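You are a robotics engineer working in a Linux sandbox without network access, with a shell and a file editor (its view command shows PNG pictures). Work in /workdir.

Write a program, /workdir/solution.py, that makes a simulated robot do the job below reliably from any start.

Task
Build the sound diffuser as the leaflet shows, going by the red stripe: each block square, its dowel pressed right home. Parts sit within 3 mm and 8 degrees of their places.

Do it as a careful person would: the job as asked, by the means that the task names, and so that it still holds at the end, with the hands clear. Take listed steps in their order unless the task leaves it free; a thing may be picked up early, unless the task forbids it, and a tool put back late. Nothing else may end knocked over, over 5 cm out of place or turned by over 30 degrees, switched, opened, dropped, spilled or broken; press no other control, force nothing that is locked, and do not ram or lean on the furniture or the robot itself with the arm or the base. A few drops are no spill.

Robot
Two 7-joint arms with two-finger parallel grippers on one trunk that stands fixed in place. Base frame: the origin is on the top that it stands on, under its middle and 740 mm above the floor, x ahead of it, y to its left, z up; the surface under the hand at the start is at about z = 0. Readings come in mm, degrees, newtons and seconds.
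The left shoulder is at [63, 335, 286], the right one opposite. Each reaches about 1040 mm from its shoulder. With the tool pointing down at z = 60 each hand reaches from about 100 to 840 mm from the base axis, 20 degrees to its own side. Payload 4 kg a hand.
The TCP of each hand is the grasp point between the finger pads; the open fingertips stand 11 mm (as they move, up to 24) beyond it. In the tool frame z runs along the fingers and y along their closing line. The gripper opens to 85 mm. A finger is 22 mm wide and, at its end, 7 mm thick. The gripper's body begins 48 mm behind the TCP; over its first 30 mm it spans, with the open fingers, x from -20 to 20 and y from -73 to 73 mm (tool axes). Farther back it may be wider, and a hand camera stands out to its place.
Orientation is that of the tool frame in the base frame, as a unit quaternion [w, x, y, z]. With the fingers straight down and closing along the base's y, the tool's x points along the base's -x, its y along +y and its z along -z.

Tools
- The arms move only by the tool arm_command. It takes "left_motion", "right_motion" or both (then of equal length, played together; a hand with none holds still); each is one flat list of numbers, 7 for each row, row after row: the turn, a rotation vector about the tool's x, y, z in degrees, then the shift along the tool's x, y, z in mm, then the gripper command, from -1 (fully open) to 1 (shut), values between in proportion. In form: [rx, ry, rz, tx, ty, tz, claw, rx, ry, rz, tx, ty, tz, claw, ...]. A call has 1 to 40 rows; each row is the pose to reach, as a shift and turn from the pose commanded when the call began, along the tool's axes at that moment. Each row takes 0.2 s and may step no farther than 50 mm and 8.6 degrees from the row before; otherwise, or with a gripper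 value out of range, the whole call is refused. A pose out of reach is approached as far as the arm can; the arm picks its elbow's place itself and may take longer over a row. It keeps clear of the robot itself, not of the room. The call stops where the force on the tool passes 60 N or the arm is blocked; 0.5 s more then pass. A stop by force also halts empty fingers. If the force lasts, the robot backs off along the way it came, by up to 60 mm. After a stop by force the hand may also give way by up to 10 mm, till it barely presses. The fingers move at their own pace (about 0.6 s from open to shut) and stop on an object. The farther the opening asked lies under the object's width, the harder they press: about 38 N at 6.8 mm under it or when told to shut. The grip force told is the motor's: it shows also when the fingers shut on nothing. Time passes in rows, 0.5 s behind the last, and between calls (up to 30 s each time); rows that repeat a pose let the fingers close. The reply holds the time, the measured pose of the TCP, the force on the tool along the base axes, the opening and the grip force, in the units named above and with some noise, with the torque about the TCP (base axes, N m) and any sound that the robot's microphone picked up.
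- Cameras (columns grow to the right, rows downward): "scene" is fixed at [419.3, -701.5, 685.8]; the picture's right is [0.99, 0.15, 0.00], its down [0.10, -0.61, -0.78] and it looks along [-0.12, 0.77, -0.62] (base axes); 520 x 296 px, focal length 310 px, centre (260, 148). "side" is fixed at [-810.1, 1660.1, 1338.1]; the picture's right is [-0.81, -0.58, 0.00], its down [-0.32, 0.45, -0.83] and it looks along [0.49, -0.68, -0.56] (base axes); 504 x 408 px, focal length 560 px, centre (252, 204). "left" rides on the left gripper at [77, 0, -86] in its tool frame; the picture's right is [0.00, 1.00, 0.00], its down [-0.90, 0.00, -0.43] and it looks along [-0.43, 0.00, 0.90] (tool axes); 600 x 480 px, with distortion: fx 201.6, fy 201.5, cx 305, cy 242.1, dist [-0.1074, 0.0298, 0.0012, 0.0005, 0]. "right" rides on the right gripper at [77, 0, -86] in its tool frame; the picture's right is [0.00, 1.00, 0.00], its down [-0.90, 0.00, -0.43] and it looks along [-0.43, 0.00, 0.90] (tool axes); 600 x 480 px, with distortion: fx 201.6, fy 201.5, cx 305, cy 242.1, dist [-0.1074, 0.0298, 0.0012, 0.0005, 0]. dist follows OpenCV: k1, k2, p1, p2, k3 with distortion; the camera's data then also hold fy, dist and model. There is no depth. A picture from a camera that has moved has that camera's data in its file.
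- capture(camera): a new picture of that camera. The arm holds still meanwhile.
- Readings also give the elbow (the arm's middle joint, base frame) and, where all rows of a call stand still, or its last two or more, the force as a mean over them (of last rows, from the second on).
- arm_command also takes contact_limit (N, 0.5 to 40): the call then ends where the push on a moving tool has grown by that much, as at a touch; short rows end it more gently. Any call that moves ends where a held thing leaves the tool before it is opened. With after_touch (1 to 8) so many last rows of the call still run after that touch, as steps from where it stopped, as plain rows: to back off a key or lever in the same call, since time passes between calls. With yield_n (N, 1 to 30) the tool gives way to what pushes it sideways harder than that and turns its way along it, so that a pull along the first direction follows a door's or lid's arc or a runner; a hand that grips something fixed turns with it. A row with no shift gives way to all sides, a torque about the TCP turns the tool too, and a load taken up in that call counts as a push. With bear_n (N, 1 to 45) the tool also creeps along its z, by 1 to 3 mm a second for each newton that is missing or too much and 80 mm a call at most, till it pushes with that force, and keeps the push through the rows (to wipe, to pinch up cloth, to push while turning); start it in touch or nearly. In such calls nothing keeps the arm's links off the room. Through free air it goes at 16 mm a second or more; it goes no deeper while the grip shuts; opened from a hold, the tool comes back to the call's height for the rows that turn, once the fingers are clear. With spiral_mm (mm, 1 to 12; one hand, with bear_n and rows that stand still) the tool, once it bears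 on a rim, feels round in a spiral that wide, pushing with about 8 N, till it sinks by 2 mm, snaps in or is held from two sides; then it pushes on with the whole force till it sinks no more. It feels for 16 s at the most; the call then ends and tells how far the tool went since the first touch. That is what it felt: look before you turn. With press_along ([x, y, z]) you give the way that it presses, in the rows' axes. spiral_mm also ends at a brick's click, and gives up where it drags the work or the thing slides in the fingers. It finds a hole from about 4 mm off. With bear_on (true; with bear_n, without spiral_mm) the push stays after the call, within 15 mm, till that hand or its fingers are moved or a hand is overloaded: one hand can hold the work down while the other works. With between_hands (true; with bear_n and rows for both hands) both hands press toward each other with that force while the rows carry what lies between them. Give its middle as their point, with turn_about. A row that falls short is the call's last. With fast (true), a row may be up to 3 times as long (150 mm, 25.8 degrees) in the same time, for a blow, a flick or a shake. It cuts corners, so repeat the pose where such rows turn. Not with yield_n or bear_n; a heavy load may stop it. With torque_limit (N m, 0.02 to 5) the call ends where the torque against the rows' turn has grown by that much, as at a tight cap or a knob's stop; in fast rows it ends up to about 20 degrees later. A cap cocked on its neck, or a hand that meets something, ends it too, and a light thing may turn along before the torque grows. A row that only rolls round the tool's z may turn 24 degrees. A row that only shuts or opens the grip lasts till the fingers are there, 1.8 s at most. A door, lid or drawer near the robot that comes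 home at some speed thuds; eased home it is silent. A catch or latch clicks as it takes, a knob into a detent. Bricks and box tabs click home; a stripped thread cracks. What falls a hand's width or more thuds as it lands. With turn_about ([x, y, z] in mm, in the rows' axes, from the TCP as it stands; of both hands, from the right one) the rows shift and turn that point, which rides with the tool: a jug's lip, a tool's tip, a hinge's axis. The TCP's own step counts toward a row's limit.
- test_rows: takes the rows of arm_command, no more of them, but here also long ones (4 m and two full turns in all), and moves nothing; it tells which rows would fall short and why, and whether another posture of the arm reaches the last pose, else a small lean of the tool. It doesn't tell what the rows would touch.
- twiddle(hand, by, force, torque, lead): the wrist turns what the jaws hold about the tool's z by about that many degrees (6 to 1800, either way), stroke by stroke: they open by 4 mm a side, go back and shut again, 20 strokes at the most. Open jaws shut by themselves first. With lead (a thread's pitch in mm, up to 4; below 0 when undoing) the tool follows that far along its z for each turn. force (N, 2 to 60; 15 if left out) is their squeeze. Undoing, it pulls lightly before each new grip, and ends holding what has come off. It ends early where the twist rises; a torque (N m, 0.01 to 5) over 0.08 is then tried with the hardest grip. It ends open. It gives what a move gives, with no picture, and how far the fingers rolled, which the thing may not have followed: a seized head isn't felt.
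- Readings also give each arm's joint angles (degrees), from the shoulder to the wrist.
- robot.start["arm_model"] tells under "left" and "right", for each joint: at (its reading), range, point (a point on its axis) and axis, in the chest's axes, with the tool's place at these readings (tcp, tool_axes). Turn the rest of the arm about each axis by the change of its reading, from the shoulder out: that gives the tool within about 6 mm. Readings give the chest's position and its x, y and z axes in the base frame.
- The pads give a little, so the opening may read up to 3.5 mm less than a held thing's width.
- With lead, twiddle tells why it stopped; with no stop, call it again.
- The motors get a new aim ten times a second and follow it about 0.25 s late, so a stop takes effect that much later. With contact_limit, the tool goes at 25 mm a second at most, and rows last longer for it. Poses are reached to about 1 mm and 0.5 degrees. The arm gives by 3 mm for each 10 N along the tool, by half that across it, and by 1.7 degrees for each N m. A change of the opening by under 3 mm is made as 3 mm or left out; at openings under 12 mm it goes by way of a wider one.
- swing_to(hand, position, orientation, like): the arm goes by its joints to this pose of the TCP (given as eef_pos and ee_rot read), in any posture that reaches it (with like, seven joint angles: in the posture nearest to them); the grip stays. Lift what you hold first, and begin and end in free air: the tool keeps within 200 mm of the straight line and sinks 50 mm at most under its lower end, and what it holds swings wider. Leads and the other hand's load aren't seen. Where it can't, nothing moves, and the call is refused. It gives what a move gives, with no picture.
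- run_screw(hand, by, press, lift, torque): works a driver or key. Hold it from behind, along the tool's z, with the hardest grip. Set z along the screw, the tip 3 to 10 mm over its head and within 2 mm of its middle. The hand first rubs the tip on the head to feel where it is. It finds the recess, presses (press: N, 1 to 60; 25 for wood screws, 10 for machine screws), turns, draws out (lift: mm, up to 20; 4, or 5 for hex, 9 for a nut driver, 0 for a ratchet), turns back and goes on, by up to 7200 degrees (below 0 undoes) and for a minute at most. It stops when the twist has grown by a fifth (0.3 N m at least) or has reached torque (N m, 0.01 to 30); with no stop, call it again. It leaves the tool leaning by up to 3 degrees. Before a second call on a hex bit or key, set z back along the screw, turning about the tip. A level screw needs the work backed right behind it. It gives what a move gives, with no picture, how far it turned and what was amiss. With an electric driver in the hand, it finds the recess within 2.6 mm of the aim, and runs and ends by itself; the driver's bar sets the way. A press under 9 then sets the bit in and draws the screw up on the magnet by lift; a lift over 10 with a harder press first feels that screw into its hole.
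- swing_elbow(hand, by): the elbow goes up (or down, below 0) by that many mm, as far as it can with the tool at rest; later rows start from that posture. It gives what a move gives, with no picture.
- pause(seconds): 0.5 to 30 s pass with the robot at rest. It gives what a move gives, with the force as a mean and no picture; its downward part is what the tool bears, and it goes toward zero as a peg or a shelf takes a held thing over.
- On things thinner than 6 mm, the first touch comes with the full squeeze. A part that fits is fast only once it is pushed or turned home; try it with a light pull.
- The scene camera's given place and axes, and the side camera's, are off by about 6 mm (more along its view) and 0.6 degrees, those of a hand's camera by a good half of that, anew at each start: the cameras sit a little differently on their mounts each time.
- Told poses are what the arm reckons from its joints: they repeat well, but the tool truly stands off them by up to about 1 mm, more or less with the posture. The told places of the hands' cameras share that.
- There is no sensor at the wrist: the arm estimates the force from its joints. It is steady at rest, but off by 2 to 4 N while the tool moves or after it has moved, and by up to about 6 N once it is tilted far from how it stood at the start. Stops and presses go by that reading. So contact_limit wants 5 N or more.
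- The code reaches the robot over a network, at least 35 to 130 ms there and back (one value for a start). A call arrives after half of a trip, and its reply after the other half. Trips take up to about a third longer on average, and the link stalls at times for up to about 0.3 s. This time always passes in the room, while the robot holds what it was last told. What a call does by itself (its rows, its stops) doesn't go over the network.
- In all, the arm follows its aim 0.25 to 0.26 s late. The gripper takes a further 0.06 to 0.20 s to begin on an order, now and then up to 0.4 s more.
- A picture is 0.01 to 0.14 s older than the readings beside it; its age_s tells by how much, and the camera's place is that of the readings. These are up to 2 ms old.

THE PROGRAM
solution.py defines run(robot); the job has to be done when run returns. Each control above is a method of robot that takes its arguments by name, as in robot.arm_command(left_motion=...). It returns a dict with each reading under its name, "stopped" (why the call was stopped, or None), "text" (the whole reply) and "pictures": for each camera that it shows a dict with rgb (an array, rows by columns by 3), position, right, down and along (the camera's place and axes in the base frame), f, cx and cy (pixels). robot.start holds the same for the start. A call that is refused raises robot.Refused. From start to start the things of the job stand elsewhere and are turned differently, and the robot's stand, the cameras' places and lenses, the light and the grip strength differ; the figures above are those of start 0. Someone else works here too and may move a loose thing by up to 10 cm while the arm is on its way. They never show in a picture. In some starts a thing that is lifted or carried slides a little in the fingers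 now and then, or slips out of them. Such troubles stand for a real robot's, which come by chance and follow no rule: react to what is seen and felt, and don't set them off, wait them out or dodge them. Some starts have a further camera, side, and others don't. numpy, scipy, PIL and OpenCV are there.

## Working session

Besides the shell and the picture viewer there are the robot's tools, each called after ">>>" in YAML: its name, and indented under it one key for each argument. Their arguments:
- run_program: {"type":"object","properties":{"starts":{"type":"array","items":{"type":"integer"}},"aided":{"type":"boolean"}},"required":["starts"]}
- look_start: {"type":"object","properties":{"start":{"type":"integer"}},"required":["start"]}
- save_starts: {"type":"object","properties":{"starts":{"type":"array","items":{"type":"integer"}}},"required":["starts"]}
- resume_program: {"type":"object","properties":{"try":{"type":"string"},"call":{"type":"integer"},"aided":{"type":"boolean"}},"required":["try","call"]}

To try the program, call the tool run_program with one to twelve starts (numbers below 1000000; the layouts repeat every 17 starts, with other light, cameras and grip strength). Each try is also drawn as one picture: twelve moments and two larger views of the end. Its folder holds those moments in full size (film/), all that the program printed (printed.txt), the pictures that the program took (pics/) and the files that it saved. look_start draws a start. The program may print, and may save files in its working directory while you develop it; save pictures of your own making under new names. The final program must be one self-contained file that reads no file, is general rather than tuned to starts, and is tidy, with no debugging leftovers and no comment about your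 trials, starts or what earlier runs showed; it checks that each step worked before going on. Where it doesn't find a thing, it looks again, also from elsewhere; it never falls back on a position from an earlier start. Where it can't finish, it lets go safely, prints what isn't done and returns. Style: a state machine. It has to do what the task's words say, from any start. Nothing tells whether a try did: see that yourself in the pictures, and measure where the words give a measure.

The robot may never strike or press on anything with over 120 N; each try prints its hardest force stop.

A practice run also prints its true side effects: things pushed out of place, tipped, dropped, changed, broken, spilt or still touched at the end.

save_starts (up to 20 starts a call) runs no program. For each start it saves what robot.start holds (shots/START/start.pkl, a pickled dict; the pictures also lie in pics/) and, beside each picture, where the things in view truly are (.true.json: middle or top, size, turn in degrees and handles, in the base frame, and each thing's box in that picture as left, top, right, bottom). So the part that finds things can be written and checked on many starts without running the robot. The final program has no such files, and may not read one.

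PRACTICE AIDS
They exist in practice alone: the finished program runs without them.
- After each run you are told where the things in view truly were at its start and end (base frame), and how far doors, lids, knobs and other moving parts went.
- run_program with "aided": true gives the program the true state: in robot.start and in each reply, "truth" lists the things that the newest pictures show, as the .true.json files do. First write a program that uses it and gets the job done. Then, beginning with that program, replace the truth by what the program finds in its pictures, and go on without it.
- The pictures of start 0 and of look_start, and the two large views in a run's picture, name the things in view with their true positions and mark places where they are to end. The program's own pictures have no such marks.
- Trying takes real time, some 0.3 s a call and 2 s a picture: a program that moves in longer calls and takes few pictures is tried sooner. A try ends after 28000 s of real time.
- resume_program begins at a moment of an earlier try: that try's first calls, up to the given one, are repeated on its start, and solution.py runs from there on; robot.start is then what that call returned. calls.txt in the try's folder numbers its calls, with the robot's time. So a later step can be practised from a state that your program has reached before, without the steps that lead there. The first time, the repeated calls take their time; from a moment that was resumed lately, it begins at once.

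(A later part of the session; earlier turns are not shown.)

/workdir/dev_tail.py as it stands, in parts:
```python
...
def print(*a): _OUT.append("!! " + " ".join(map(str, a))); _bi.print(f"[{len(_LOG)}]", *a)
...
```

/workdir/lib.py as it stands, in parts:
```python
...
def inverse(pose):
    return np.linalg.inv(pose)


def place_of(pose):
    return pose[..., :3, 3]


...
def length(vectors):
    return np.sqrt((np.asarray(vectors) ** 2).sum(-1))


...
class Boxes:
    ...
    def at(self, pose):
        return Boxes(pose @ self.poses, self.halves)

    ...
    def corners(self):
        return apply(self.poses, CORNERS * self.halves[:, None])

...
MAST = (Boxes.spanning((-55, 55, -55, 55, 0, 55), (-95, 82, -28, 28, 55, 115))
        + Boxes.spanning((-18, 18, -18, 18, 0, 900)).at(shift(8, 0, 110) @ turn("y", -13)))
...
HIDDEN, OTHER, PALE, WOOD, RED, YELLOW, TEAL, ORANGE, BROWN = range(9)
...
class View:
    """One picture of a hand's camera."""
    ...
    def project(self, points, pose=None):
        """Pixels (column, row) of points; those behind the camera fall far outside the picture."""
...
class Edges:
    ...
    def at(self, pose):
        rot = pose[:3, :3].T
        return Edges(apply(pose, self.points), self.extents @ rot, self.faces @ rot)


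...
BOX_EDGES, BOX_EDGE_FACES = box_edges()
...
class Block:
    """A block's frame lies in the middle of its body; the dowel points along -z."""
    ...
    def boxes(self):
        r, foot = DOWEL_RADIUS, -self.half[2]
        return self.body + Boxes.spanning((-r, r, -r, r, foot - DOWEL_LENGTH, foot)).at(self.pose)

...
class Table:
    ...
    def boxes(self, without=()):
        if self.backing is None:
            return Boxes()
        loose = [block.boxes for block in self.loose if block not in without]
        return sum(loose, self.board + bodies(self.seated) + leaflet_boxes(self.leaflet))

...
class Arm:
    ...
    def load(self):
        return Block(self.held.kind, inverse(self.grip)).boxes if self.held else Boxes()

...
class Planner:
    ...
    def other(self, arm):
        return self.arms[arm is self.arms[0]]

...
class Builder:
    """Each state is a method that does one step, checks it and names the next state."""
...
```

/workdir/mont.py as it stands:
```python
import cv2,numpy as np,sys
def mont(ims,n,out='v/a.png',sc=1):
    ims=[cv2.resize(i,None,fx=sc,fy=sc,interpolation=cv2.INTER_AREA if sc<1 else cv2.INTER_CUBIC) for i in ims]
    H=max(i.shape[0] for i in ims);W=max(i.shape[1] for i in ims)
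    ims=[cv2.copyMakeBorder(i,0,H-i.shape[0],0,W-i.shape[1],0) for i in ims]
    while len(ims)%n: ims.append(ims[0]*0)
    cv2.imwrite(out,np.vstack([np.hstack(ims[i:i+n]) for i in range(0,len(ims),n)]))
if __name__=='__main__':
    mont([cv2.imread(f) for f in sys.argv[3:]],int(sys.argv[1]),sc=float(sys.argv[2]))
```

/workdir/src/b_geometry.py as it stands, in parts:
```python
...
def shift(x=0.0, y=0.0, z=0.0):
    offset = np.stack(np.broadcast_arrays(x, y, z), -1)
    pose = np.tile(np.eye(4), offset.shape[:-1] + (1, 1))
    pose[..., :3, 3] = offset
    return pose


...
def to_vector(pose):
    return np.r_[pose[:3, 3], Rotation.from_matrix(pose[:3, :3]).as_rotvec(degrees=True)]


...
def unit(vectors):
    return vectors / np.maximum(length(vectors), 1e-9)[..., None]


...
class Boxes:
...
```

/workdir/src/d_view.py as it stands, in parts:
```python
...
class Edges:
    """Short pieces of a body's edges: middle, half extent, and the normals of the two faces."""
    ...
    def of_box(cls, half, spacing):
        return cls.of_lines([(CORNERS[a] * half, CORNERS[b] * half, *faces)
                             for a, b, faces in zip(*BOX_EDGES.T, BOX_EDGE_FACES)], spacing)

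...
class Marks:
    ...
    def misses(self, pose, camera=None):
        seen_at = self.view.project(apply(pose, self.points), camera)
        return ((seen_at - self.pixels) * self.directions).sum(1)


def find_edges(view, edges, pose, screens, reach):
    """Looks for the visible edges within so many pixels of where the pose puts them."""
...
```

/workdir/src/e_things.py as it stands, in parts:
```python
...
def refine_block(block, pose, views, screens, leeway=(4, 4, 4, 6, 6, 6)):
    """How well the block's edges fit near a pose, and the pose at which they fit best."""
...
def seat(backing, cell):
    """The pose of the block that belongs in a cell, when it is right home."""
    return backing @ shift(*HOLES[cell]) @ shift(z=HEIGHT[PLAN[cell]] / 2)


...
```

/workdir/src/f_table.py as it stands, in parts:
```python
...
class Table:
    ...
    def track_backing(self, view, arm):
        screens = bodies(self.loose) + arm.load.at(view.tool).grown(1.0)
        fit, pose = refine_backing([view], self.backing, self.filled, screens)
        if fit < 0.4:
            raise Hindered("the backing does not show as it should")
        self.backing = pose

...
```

View /workdir/v/a.png

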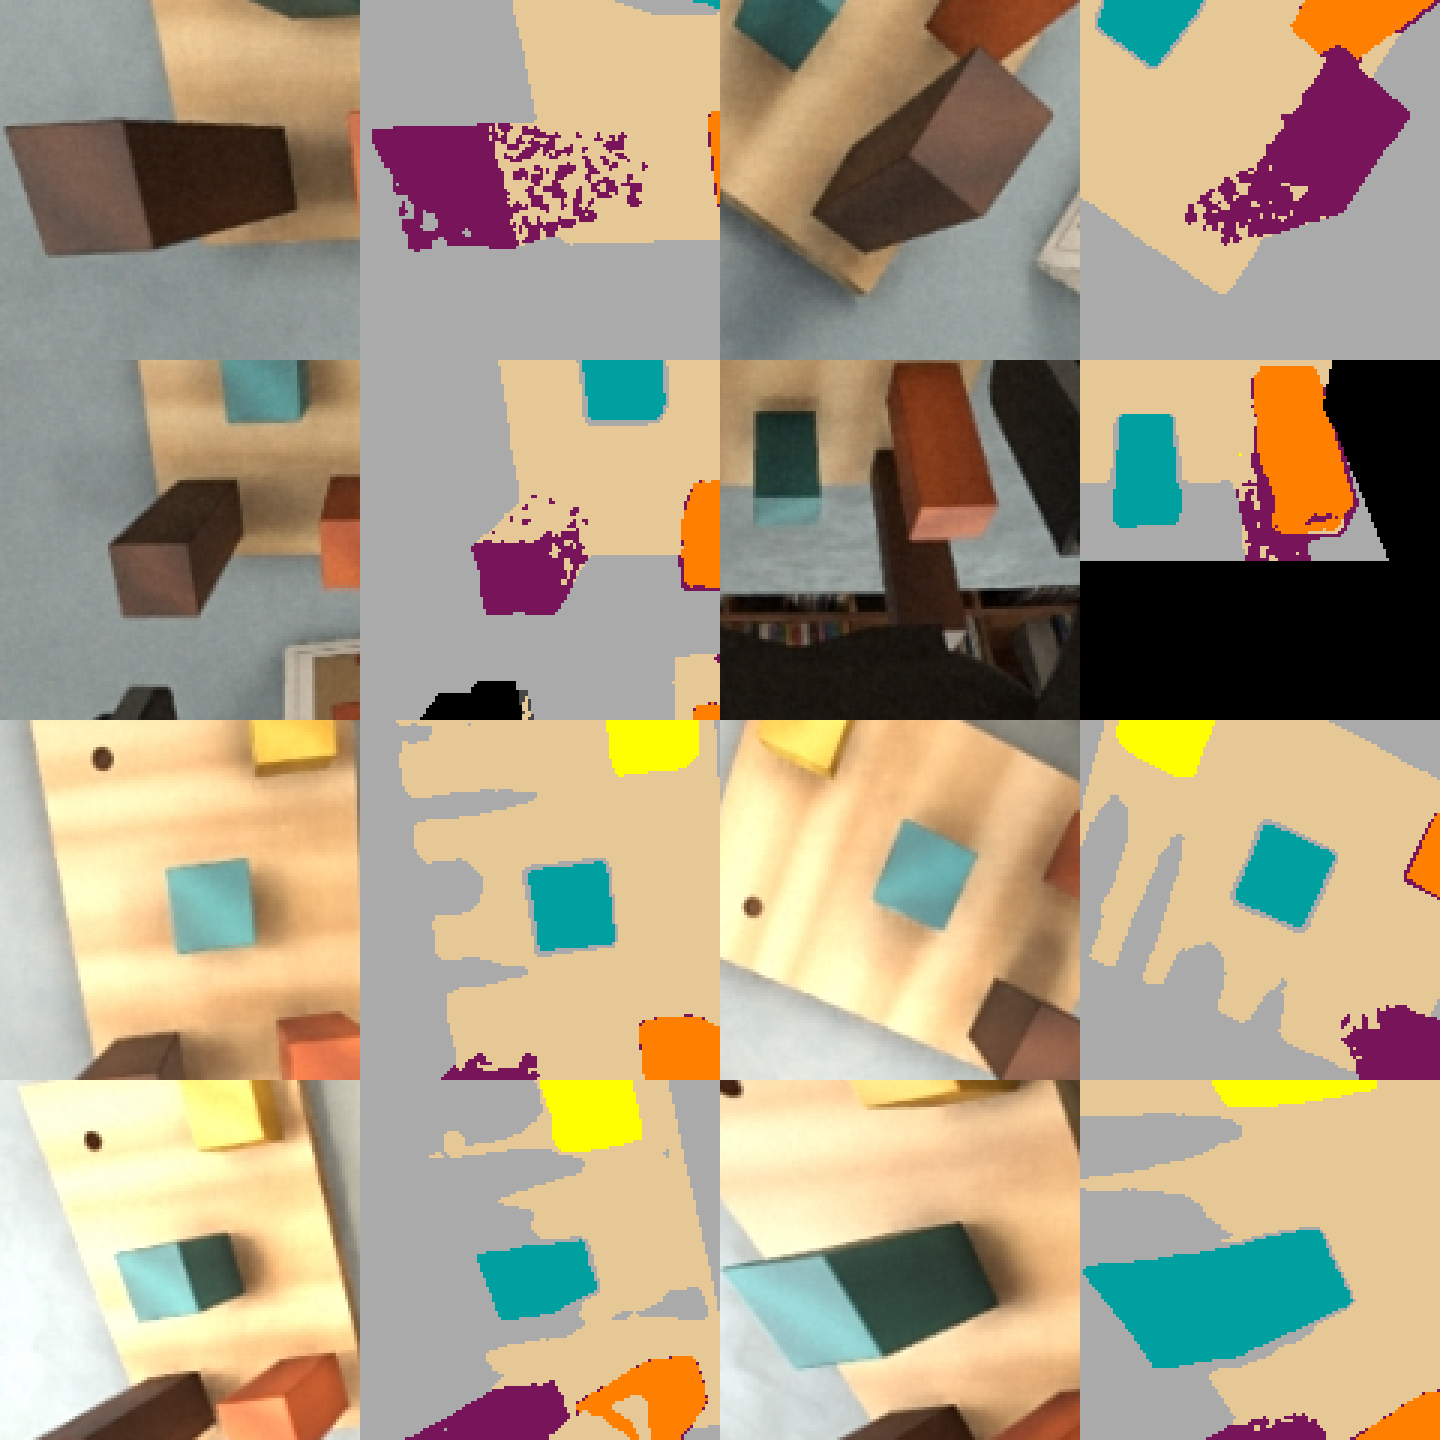

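```bash
cd /workdir && cut -c1-190 runs/007_start4/trace.txt | grep -v "pic " | sed -n 1,135p; ls runs/007_start4/pics | head -12; head -5 runs/007_start4/calls.txt | cut -c1-200
```

```text
== survey t=0 #0
   #1 arm_c r  [534.3, -477.7, 320.2] F[0.7, -0.1, -0.1] o85.2    err[-0.4  0.3  0.2] 0.20
   #2 swing r  [280.2, -520.3, 329.6] F[0.6, -0.4, -0.3] o85.2 1.1  
   #3 swing l  [260.3, 140.3, 319.7] F[0.4, -1.3, -0.1] o85.2 5.8  
   #6 swing l  [380.4, 290.3, 329.8] F[0.8, -1.0, -0.3] o85.2 10.0  
   #9 swing l  [199.8, 540.2, 320.1] F[1.0, -1.9, -0.6] o85.2 3.0  
   #12 swing l  [280.5, 519.6, 330.0] F[0.0, -0.4, -2.0] o85.2 0.2  
   #15 swing r  [259.7, -139.2, 320.4] F[1.4, -1.3, -0.4] o85.2 6.6  
   #18 swing r  [379.9, -289.8, 329.8] F[1.2, 0.1, -0.2] o85.2 9.2  
   #21 swing r  [199.8, -539.9, 320.3] F[0.9, 1.2, 0.1] o85.2 4.5  
   #24 swing r  [279.8, -519.9, 329.8] F[1.0, -1.0, 0.0] o85.2 1.5  
      rough backing [304. -80.   0.] -57.00 0.82
      backing 0.50 [(0, 20), (22, 48)] [303.  -79.9  20.1] -56.96
   #27 swing l  [292.8, -79.5, 184.4] F[0.7, 0.5, 0.2] o85.2 2.1  
   #30 swing l  [293.0, -79.7, 185.3] F[0.1, -1.6, 1.7] o85.2 0.7  
   #33 swing l  [293.2, -80.2, 184.6] F[0.0, -1.1, -0.5] o85.2 0.2  
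      mount [ 3.8 -3.7 -3.5  0.2 -0.   0.2  0.4 -0.8  0.1  0.2] [(10, 0.08), (10, 0.06), (10, 0.07)]
   #36 swing l  [279.8, 519.8, 330.2] F[0.0, -1.4, -1.4] o85.2 0.2  
   #37 swing r  [292.5, -80.5, 185.1] F[0.8, -0.4, 0.8] o85.2 2.6  
   #40 swing r  [292.8, -80.7, 184.8] F[1.5, -1.6, 0.8] o85.2 1.0  
   #43 swing r  [292.8, -81.0, 184.9] F[-0.2, -0.8, 0.2] o85.2 0.5  
      mount [-1.5  0.7 -2.1  0.1 -0.  -0.2  0.1 -0.2 -0.2 -0.1] [(10, 0.06), (10, 0.07), (10, 0.07)]
      block short [ 200.3 -287.1   34.5] 0.91 6
      block short [ 154.2 -384.8   26.2] 0.88 6
      block short [ 94.8 222.5  29.9] 0.67 6
      block medium [205.6 121.2  49.5] 0.89 6
      block medium [ 288.9 -331.2   49.5] 0.90 6
      block long [290.6 170.4  65.4] 0.90 6
      block long [ 370.9 -275.    63.9] 0.90 6
      block long [485.3 204.2  16.6] 0.81 6
      block tall [ 498.2 -387.5   17.7] 0.72 6
      block tall [291.6 342.   27. ] 0.71 6
== choose t=102 #45
JOB short [ 200.3 -287.1   34.5] axis[ 0. -0.  1.] left cost 3.6 phi 15 cam 0.3 lean 15 open 62.0 -> (0, 0)
== approach t=102 #45
   #46 swing r  [279.7, -520.1, 330.2] F[1.0, -1.0, -0.7] o85.2 0.8  
   #47 swing l  [426.3, -74.2, 247.8] F[1.0, 0.9, 0.2] o85.2 2.6  
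   #48 swing l  [199.7, -266.3, 117.3] F[0.4, -0.9, -0.2] o85.2 0.5  
   #49 arm_c l  [199.8, -266.2, 118.4] F[0.3, -1.8, -1.3] o62.4   
      confirm a tall block [ 498.2 -387.5   17.7] 0.71
      close short 0.78 0.77 [ 0.3  0.1 -0.2  0.4  1.  -0.3]
== grip t=131 #51
   #52 arm_c l {'contact_limit': 8.0} [200.9, -271.7, 98.5] F[1.1, 0.0, 1.1] o62.4    err[-0.5  0.1 -0.1] 0.38
   #53 arm_c l {'contact_limit': 8.0} [201.3, -284.7, 49.8] F[0.3, -1.4, 0.6] o62.4    err[ 0.4 -0.3 -0.4] 0.56
   #54 arm_c l  [201.5, -284.7, 50.5] F[-0.2, -0.9, 0.0] o40.0   
   #55 arm_c l {'contact_limit': 15} [201.0, -284.6, 85.8] F[0.6, -0.4, -1.2] o40.0    err[-0.5  0.1 -0.7] 0.00
      grip 0.92 0.68 0.87 0.87 [ 0.3 -0.5  0.2 -0.1  0.9  0.2] [  0.5  -0.4   5.7  -0.1 -41.7   0.2]
== carry t=141 #57
   #58 swing l  [231.4, -49.2, 96.5] F[-1.1, -0.5, -0.3] o40.0 0.6  
== align t=144 #58
      grip 0.92 0.75 0.93 0.94 [-0.1 -0.   0.1 -0.1 -0.8  0.1] [ 0.2 -0.1 -0.3 -0.1  1.2 -0. ]
      backing 0.92 [(16, 16), (42, 42)] [302.9 -80.5  19.9] -56.71
   #61 arm_c l {'contact_limit': 8.0} [231.5, -49.6, 96.3] F[-0.1, -0.7, -1.1] o40.0    err[-0.1 -0.3  0. ] 0.23
   #62 arm_c l {'contact_limit': 8.0} [231.4, -49.5, 71.4] F[0.6, 0.4, -0.4] o40.0    err[-0.2 -0.2 -0.4] 0.23
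      grip 0.92 0.79 0.93 0.94 [-0.1 -0.   0.1  0.   0.   0. ] [ -2.4  -0.6   9.3  -0.1 -27.9   0. ]
      backing 0.88 [(16, 16), (39, 39)] [302.9 -80.6  19.8] -56.71
   #65 arm_c l {'contact_limit': 8.0} [231.8, -48.8, 71.5] F[-1.6, 0.4, -0.6] o40.0    err[0.3 0.6 0.2] 0.27
== insert t=150 #65
   #66 arm_c l {'contact_limit': 8.0} [231.4, -49.5, 70.0] F[-0.1, -0.8, -1.2] o40.0    err[-0.1 -0.1 -0.5] 0.25
   #67 arm_c l {'contact_limit': 8.0} [231.4, -49.4, 69.1] F[0.6, 0.0, 0.2] o40.0    err[-0.1 -0.   0.4] 0.54
   #68 arm_c l {'contact_limit': 8.0} [231.3, -49.3, 67.1] F[0.3, -0.4, -0.1] o40.0    err[-0.2  0.1  0.4] 0.25
   #69 arm_c l {'contact_limit': 22.0} [231.2, -48.9, 58.5] F[-0.1, 0.6, -3.4] o40.0   stopped in row 12 (left hand): the force on the tool changed by as much as was asked; the commanded pos
   #70 arm_c l  [231.6, -49.4, 60.1] F[-0.1, -0.6, -0.5] o51.6   
   #71 arm_c l {'contact_limit': 15} [232.0, -49.2, 108.4] F[0.5, -1.7, -0.7] o52.0    err[0.4 0.2 0.3] 0.00
== check t=160 #71
      confirm a long block [485.3 204.2  16.6] 0.67
      backing 0.92 [(18, 18), (45, 45)] [303.3 -80.8  19.8] -56.84
      close short 0.80 0.86 [ 0.9 -0.6 -1.6  1.1  1.  -0.2]
== choose t=161 #73
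== press t=161 #73
   #74 swing l  [233.9, -49.7, 115.9] F[0.4, -0.2, -1.1] o52.0 0.4  
   #75 arm_c l  [233.7, -49.6, 115.9] F[0.1, -0.2, -1.0] o0.0   
   #76 arm_c l {'contact_limit': 35.0} [233.2, -49.8, 73.9] F[-0.3, 0.1, 0.8] o0.0  snap stopped in row 33 (left hand): the force on the tool changed by as much as was asked; the commanded p
   #77 arm_c l {'contact_limit': 15} [232.8, -49.5, 109.6] F[-0.6, -0.8, -1.0] o0.0    err[-0.4  0.3 -0.3] 0.16
   #78 arm_c l  [232.7, -49.5, 109.5] F[-0.4, -0.7, -0.9] o62.0   
== check t=177 #78
      backing 0.97 [(18, 18), (40, 40)] [303.1 -80.7  20. ] -56.74
      close short 0.92 0.92 [-1.9 -1.6 -2.  -1.1 -2.   0.1]
== choose t=178 #80
== press t=178 #80
   #81 arm_c l  [232.7, -49.5, 109.5] F[-0.5, -0.8, -1.0] o0.0   
   #82 arm_c l {'contact_limit': 35.0} [234.5, -50.1, 73.8] F[-0.7, 0.6, 1.2] o0.0   stopped in row 32 (left hand): the force on the tool changed by as much as was asked; the commanded pose 
   #83 arm_c l {'contact_limit': 15} [234.6, -49.8, 109.7] F[0.9, -0.4, -0.8] o0.0    err[ 0.1  0.3 -0.1] 0.00
   #84 arm_c l  [234.5, -49.8, 109.5] F[0.9, -0.4, -0.7] o61.6   
== check t=191 #84
      backing 0.97 [(18, 18), (41, 41)] [303.1 -80.5  20.1] -56.78
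      close short 0.92 0.92 [ 0.4  0.2 -0.9  0.2  0.1 -0.2]
== choose t=192 #86
== press t=192 #86
   #87 arm_c l  [234.5, -49.8, 109.5] F[1.0, -0.3, -0.8] o0.0   
   #88 arm_c l {'contact_limit': 35.0} [235.1, -50.4, 73.9] F[0.4, -0.5, 2.0] o0.0   stopped in row 31 (left hand): the force on the tool changed by as much as was asked; the commanded pose 
   #89 arm_c l {'contact_limit': 15} [235.0, -50.5, 109.8] F[1.6, -0.5, -0.6] o0.0    err[-0.1 -0.1 -0.1] 0.00
   #90 arm_c l  [235.0, -50.5, 109.6] F[1.6, -0.5, -0.6] o62.0   
== check t=205 #90
      backing 0.97 [(18, 18), (42, 42)] [303.2 -80.6  20.1] -56.75
      close short 0.92 0.92 [ 0.   0.3 -0.4  0.8  0.  -0.1]
== choose t=206 #92
JOB short [ 94.8 222.5  29.9] axis[ 0. -0.  1.] right cost 4.5 phi 15 cam -0.3 lean 17 open 62.0 -> (1, 1)
== approach t=206 #92
   #93 swing l  [280.5, 520.1, 330.1] F[1.1, 0.0, -0.7] o62.0 2.9  
   #94 swing r  [334.6, 70.4, 235.1] F[2.5, -0.4, -0.1] o85.2 1.2  
   #95 swing r  [102.9, 200.2, 112.5] F[1.1, 0.0, -0.8] o85.2 0.8  
   #96 arm_c r  [103.0, 200.2, 112.5] F[1.8, -0.1, -0.4] o62.0   
      close short 0.77 0.78 [ 0.8  0.3 -3.2 -1.6  1.  -0.3]
== grip t=239 #98
   #99 arm_c r {'contact_limit': 8.0} [98.1, 207.2, 90.6] F[2.4, -1.8, 1.0] o62.0    err[-0.1  0.1 -0.1] 0.50
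   #100 arm_c r {'contact_limit': 8.0} [94.7, 220.3, 43.1] F[1.2, -0.9, 1.5] o62.0    err[-0.1 -0.   0.5] 0.25
   #101 arm_c r  [94.3, 220.1, 42.4] F[1.3, -1.1, 1.6] o40.0   
   #102 arm_c r {'contact_limit': 15} [94.6, 220.4, 79.2] F[0.1, 0.3, -1.1] o40.0    err[0.3 0.3 0.8] 0.00
      grip 0.88 0.40 0.93 0.92 [-1.4  0.5  1.   0.   0.3 -0.2] [ -1.9   0.3  -0.3  -0.  -21.   -0.1]
== carry t=249 #104
   #105 swing l  [280.6, 520.1, 330.0] F[1.2, 0.1, -0.7] o62.0 3.0  
   #106 swing r  [241.7, 83.9, 226.2] F[1.4, 0.3, -1.0] o40.0 1.2  
   #107 swing r  [293.0, -64.5, 114.2] F[1.5, -0.9, 0.4] o40.0 1.0  
== align t=255 #107
      grip 0.86 0.62 0.91 0.92 [ 0.2  0.1 -0.5 -0.2  0.5  0. ] [-4.5  0.1  4.3 -0.2  9.5  0. ]
      backing 0.92 [(16, 16), (45, 45)] [302.8 -81.1  19.3] -57.03
   #110 arm_c r {'contact_limit': 8.0} [292.7, -65.0, 114.6] F[1.1, -0.7, 0.9] o40.0    err[-0.2 -0.2  0.1] 0.17
   #111 arm_c r {'contact_limit': 8.0} [292.4, -64.3, 87.7] F[2.1, -0.3, 0.2] o40.0    err[-0.5  0.5  0.3] 0.17
      grip 0.90 0.50 0.92 0.92 [ 0.  -0.   0.   0.   0.1 -0.1] [ -5.2  -0.    0.5   0.  -35.2  -0. ]
      backing 0.90 [(16, 16), (43, 43)] [302.9 -81.2  19.4] -57.02
   #114 arm_c r {'contact_limit': 8.0} [293.5, -65.1, 87.5] F[1.8, -1.2, -0.6] o40.0    err[ 0.5 -0.2  0. ] 0.40
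== insert t=262 #114
   #115 arm_c r {'contact_limit': 8.0} [294.5, -64.7, 86.0] F[2.2, -1.9, -0.8] o40.0    err[-0.1  0.6 -0.5] 0.21
   #116 arm_c r {'contact_limit': 8.0} [294.2, -65.8, 67.7] F[1.3, -2.1, -0.1] o40.0    err[-0.4 -0.5  0.2] 0.25
   #117 arm_c r {'contact_limit': 8.0} [293.1, -64.9, 65.5] F[1.9, -1.7, 0.6] o40.0    err[0.1 0.  0. ] 0.39
   #118 arm_c r {'contact_limit': 22.0} [292.7, -64.8, 49.0] F[1.2, -2.7, 1.4] o40.0  snap stopped in row 17 (right hand): the force on the tool changed by as much as was asked; the commande
   #119 arm_c r  [292.7, -64.9, 48.9] F[1.8, -1.3, 0.9] o52.0   
   #120 arm_c r {'contact_limit': 15} [293.3, -65.7, 97.1] F[1.2, -1.6, 0.0] o52.0    err[ 0.6 -0.8  0.2] 0.16
== check t=273 #120
      backing 0.92 [(14, 14), (49, 49)] [302.8 -81.6  19.6] -57.01
      close short 0.94 0.94 [ 1.1  0.2 -1.4  0.3 -0.2 -0.1]
== choose t=274 #122
JOB short [ 154.2 -384.8   26.2] axis[-0.5 -0.   0.9] right cost 8.1 phi 45 cam -0.7 lean 36 open 62.0 -> (3, 2)
== approach t=274 #122
000_left.json
000_left.png
000_right.json
000_right.png
000_scene.json
000_scene.png
000_side.json
000_side.png
006_left.json
006_left.png
010_left.json
010_left.png
1 1.2 s arm_command
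2 16.6 s swing_to
3 20.3 s swing_to
4 21.4 s pause
5 21.5 s capture
```

```bash
cd /workdir && cat > dev.py <<'EOF'
import os;os.environ['OMP_NUM_THREADS']=os.environ['OPENBLAS_NUM_THREADS']='1'
from lib import *
import lib,pickle,json,glob,sys,time
from mont import mont
PAL=np.array([(0,0,0),(70,70,70),(170,170,170),(150,200,230),(0,0,255),(0,255,255),(160,160,0),(0,128,255),(90,20,120)],np.uint8)
class Run:
    def __init__(s,name):
        s.dir=sorted(glob.glob(f'runs/*{name}'))[-1];s.start,s.log,s.snap=pickle.load(open(s.dir+'/log.pkl','rb'))
        files=[f for f in sorted(glob.glob(s.dir+'/pics/*.png'),key=lambda f:int(os.path.basename(f).split('_')[0])) if '/000_' not in f]
        s.files=dict(zip([i+1 for i,l in enumerate(s.log) if l[0]=='capture'],files))
    def picture(s,n):
        f=s.files[n];p=json.load(open(f[:-3]+'json'));p['rgb']=cv2.imread(f)[...,::-1];return p
    def truth(s,n): return [t for t in s.log[n-1][2].get('truth',[]) if 'centre' in t]
    def builder(s,n):
        k=s.snap[n]
        class R: start={**s.start,**s.log[n-2][2]}
        b=Builder(R);t=b.table
        t.backing,t.leaflet,t.filled,t.loose,t.ground,t.spots=k['backing'],k['leaflet'],list(k['filled']),[Block(*x) for x in k['loose']],k['ground'],k['spots']
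        for a in b.arms:
            a.mount.error=[x for x in s.snap.values() if x['side']==a.side][-1]['mount'];a.mount.calibrated=True
        b.arm=a=b.arms[k['side']=='right']
        if k['held']: a.held=Block(*k['block']);a.grip=k['grip']
        b.block=a.held or (k['block'] and min(t.loose,key=lambda x:length(place_of(x.pose)-place_of(k['block'][1])),default=None))
        o=b.planner.other(a)
        return b,View(s.picture(n),a.mount,k['opening'],o.boxes(o.joints)+MAST+a.kinematics.column)
def draw(v,B,sc=2,marks=(),im=None):
    im=cv2.resize(np.ascontiguousarray(v.lens['rgb'][...,::-1] if im is None else im),None,fx=sc,fy=sc,interpolation=cv2.INTER_CUBIC)
    for c in B.corners():
        for a,b in BOX_EDGES:
            u=(v.project(np.linspace(c[a],c[b],8))+.5)*sc-.5
            if abs(u).max()<900*sc: cv2.polylines(im,[np.rint(u*16).astype(np.int32)],False,(255,0,0),1,cv2.LINE_AA,4)
    m=cv2.resize((v.labels==HIDDEN).astype(np.uint8),None,fx=sc,fy=sc,interpolation=0)
    cv2.drawContours(im,cv2.findContours(m,cv2.RETR_LIST,1)[0],-1,(0,255,0),1)
    for mk in marks:
        for u in mk.pixels: cv2.circle(im,tuple(np.rint((u+.5)*sc-.5).astype(int).tolist()),2,(0,0,255),-1)
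    return im
def crop(im,v,p,r,sc):
    u=np.clip(v.project(np.array([p],float))[0],r,v.size-r).astype(int);return im[(u[1]-r)*sc:(u[1]+r)*sc,(u[0]-r)*sc:(u[0]+r)*sc]
if __name__=='__main__':
    R=Run(sys.argv[1]);ims=[];mode=sys.argv[2]
    for n in map(int,sys.argv[3:]):
        n=min(R.snap,key=lambda k:abs(k-n));b,v=R.builder(n);B=b.table.boxes()+b.arm.load.at(v.tool)
        if mode=='full': ims.append(draw(v,B,1)[:400])
        elif mode=='raw': ims.append(v.lens['rgb'][:400,:,::-1])
        elif mode=='lab': ims+=[v.lens['rgb'][:400,:,::-1],draw(v,B,1,im=PAL[v.labels])[:400]]
        else: ims.append(crop(draw(v,B,2),v,place_of(v.tool@inverse(b.arm.grip) if b.arm.held else b.block.pose),110,2))
    mont(ims,min(len(ims),2 if mode=='lab' or len(ims)==4 else 3))
EOF
python3 dev.py 007_start4 crop 51 57 64 73 80 92; grep -E "22.0|35.0|JOB|!!|==.*press" runs/007_start6/trace.txt | cut -c1-150;  sed -n '136,$p' runs/007_start4/trace.txt | grep -v pic | tail -32 | cut -c1-150
```

```text
JOB short [ 79.1 163.7  27.9] axis[ 0. -0.  1.] right cost 2.2 phi 0 cam 0.0 lean 1 open 62.0 -> (0, 0)
   #77 arm_c r {'contact_limit': 22.0} [183.6, -48.5, 59.5] F[0.3, 0.4, -0.8] o40.0   stopped in row 11 (right hand): the force on the tool changed by
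   #90 arm_c r {'bear_n': 22.0} [183.5, -48.9, 48.5] F[-1.0, -0.3, 0.9] o40.0  snap stopped in row 4 (right hand): it sank and bears again, or is held
JOB short [ 205.1 -280.6   33.9] axis[-0. -0.  1.] left cost 3.5 phi 15 cam 0.3 lean 14 open 62.0 -> (3, 2)
   #119 arm_c l {'contact_limit': 22.0} [324.9, -97.8, 61.4] F[-1.6, 0.2, 1.2] o40.0   stopped in row 12 (left hand): the force on the tool changed by
   #132 arm_c l {'bear_n': 22.0} [323.7, -96.1, 49.1] F[-0.4, 0.1, 1.4] o40.0  snap stopped in row 4 (left hand): it sank and bears again, or is held 
JOB short [ 106.8 -426.9   27.8] axis[ 0. -0.  1.] right cost 6.5 phi 45 cam -0.7 lean 46 open 62.0 -> (1, 1)
      grip 0.22 0.88 0.60 0.72 [ 0.1 -0.1  0.  -0.  -0.   0. ] [-0.1 -0.1 -3.8 -0.  -0.9  0.1]
   #162 arm_c r {'contact_limit': 22.0} [249.9, -67.4, 67.1] F[0.4, 3.2, 0.6] o40.0   stopped in row 8 (right hand): the force on the tool changed by 
   #175 arm_c r {'bear_n': 22.0} [249.6, -66.3, 54.0] F[-0.3, 1.2, 0.9] o40.0  snap stopped in row 4 (right hand): it sank and bears again, or is held
   #124 swing r  [306.9, -328.7, 214.6] F[1.3, -0.7, 0.1] o52.0 2.2  
   #125 swing r  [155.5, -436.3, 99.5] F[2.2, -1.4, 0.1] o52.0 1.2  
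   #126 arm_c r  [155.6, -436.3, 99.5] F[2.3, -1.3, 0.0] o62.0   
      close short 0.91 0.92 [-0.2  0.2 -0.8 -0.6 -1.  -0.7]
== grip t=285 #128
   #129 arm_c r {'contact_limit': 8.0} [152.6, -425.3, 82.2] F[1.5, -0.9, -1.2] o62.0    err[-0.8 -0.4  0.1] 0.35
   #130 arm_c r {'contact_limit': 8.0} [153.9, -394.7, 41.6] F[1.1, -2.3, -1.2] o61.6    err[ 0.7  0.7 -0.2] 0.17
   #131 arm_c r  [153.6, -395.2, 41.3] F[1.0, -2.5, -1.6] o40.0   
   #132 arm_c r {'contact_limit': 15} [154.0, -395.4, 89.8] F[1.5, -0.8, -1.7] o40.0    err[ 0.4 -0.2  0.5] 0.00
      grip 0.75 0.75 0.71 0.71 [ 1.1  0.4 -0.2  0.1 -0.4 -0.1] [-5.2  0.  -1.   0.2 10.1 -0. ]
== carry t=296 #134
   #135 swing l  [280.6, 520.1, 330.0] F[1.1, 0.2, -0.9] o62.0 3.0  
   #136 swing r  [305.1, -339.4, 220.1] F[2.0, -1.5, -1.6] o40.0 1.3  
   #137 swing r  [380.2, -122.0, 113.7] F[2.9, -3.1, -0.3] o40.0 0.5  
== align t=302 #137
      grip 0.78 0.64 0.73 0.74 [-1.4  0.1  0.3 -0.   0.6 -0. ] [-7.3  0.5 -0.6 -0.1 10.8 -0.1]
      backing 0.93 [(4, 4), (51, 53)] [302.9 -81.3  19.6] -57.04
   #140 arm_c r {'contact_limit': 8.0} [379.3, -121.9, 114.0] F[2.3, -2.5, -1.5] o40.0    err[-0.4 -0.5  0.2] 0.49
   #141 arm_c r {'contact_limit': 8.0} [379.4, -121.0, 69.6] F[1.2, -1.2, -1.6] o40.0    err[-0.3  0.4 -0.2] 0.31
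      grip 0.78 0.75 0.72 0.72 [ 0.1  0.  -0.  -0.  -0.   0. ] [-6.6  0.9  1.4 -0.2  3.1 -0.1]
      backing 0.86 [(0, 0), (40, 40)] [303.  -81.8  19.6] -57.19
   #144 arm_c r {'contact_limit': 8.0} [380.1, -121.9, 69.7] F[1.1, -1.4, -1.8] o40.0    err[ 0.4  0.3 -0.1] 0.48
== insert t=309 #144
   #145 arm_c r {'contact_limit': 8.0} [379.7, -122.7, 68.5] F[1.8, -1.1, -1.8] o40.0    err[ 0.  -0.5 -0.3] 0.39
   #146 arm_c r {'contact_limit': 8.0} [378.9, -122.0, 67.3] F[1.7, -1.3, -1.5] o40.0    err[-0.8  0.2  0.6] 0.28
   #147 arm_c r {'contact_limit': 8.0} [379.8, -121.8, 64.7] F[1.0, -1.3, -1.0] o40.0    err[ 0.1  0.4 -0. ] 0.47
   #148 arm_c r {'contact_limit': 22.0} [379.2, -121.3, 48.4] F[-0.5, -1.0, 0.4] o40.0  snap stopped in row 18 (right hand): the force on the tool cha
   #149 arm_c r  [380.1, -121.9, 48.5] F[1.9, -1.6, -0.6] o52.0   
   #150 arm_c r {'contact_limit': 15} [380.3, -122.3, 96.4] F[3.1, -2.2, -2.2] o52.0    err[ 0.2 -0.4 -0.1] 0.00
== check t=321 #150
      backing 0.93 [(0, 0), (52, 52)] [303.3 -81.7  19.6] -57.21
      close short 0.94 0.94 [ 1.6 -0.4 -1.   0.2  0.4 -0.6]
```

View /workdir/v/a.png

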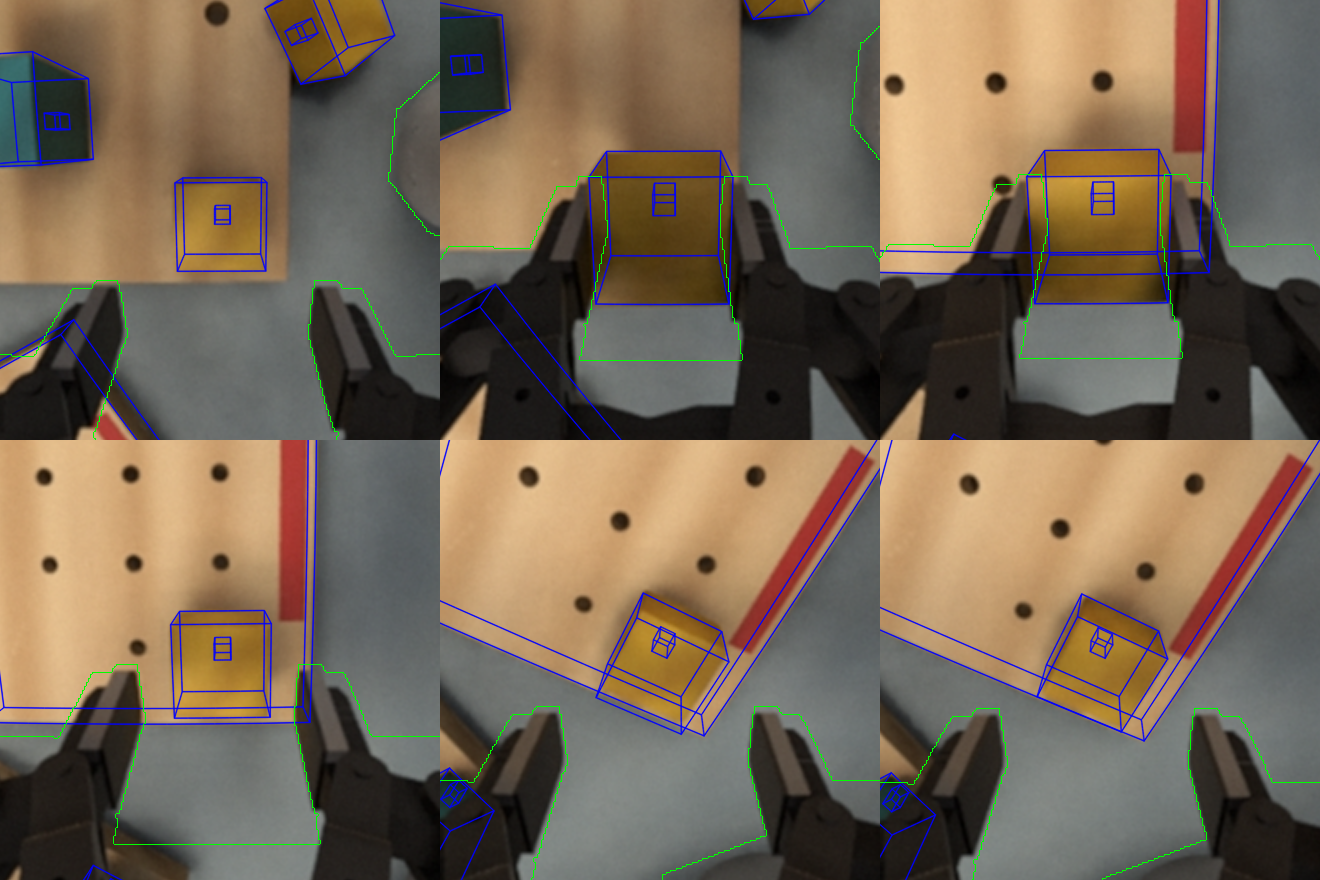

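```bash
cd /workdir && cat > t1.py <<'EOF'
from dev import *
R=Run('007_start4')
for n in (80,92):
    b,v=R.builder(n);t=b.table;t.track_backing(v,b.arm);k=b.block;S=seat(t.backing,(0,0))
    for d in (-5,0,5):
        p=shift(*(d*unit(v.eye-place_of(S))))@S
        f,q=refine_block(k,p,[v],Boxes());print(n,d,f,to_vector(inverse(S)@q))
m=find_edges(v,Edges.of_box(k.half,7),S,Boxes(),2.5)
np.set_printoptions(precision=2)
print(np.c_[m.points,m.directions,m.misses(S)][::2])
mont([crop(draw(v,Block('short',S).body,8,[m]),v,place_of(S),45,8),crop(draw(v,Boxes(),8),v,place_of(S),45,8)],2)
EOF
python3 t1.py
```

```text
80 -5 0.9230769230769231 [ 0.5  1.6  3.4 -0.1  1.1 -0.1]
80 0 0.9230769230769231 [ 0.7  1.8  3.7 -0.   1.1 -0.1]
80 5 0.9230769230769231 [ 0.8  1.9  4.   0.1  1.1 -0.2]
92 -5 0.9230769230769231 [ 0.2  1.1  2.1 -1.1  0.8 -0.4]
92 0 0.9230769230769231 [ 0.3  1.3  2.5 -1.   0.8 -0.4]
92 5 0.9230769230769231 [ 0.5  1.4  2.8 -1.   0.8 -0.4]
[[-20.   -13.6   15.    -0.38   0.93  -1.63]
 [-20.     0.    15.    -0.38   0.92  -1.39]
 [-20.    13.6   15.    -0.38   0.92  -0.72]
 [  6.8  -20.    15.     0.84   0.54   0.43]
 [ -6.8  -20.    15.     0.84   0.54   0.52]
 [ 20.   -20.     9.    -0.96   0.3   -1.01]
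 [ 20.   -20.    -3.    -0.95   0.3   -0.74]
 [ 20.   -13.6  -15.    -0.43   0.9   -0.47]
 [ 20.     0.   -15.    -0.32   0.67  -0.6 ]
 [ 20.    13.6  -15.    -0.43   0.9   -0.37]
 [ 20.     6.8   15.     0.42  -0.91   0.29]
 [ 20.    -6.8   15.     0.42  -0.91   0.18]]
```

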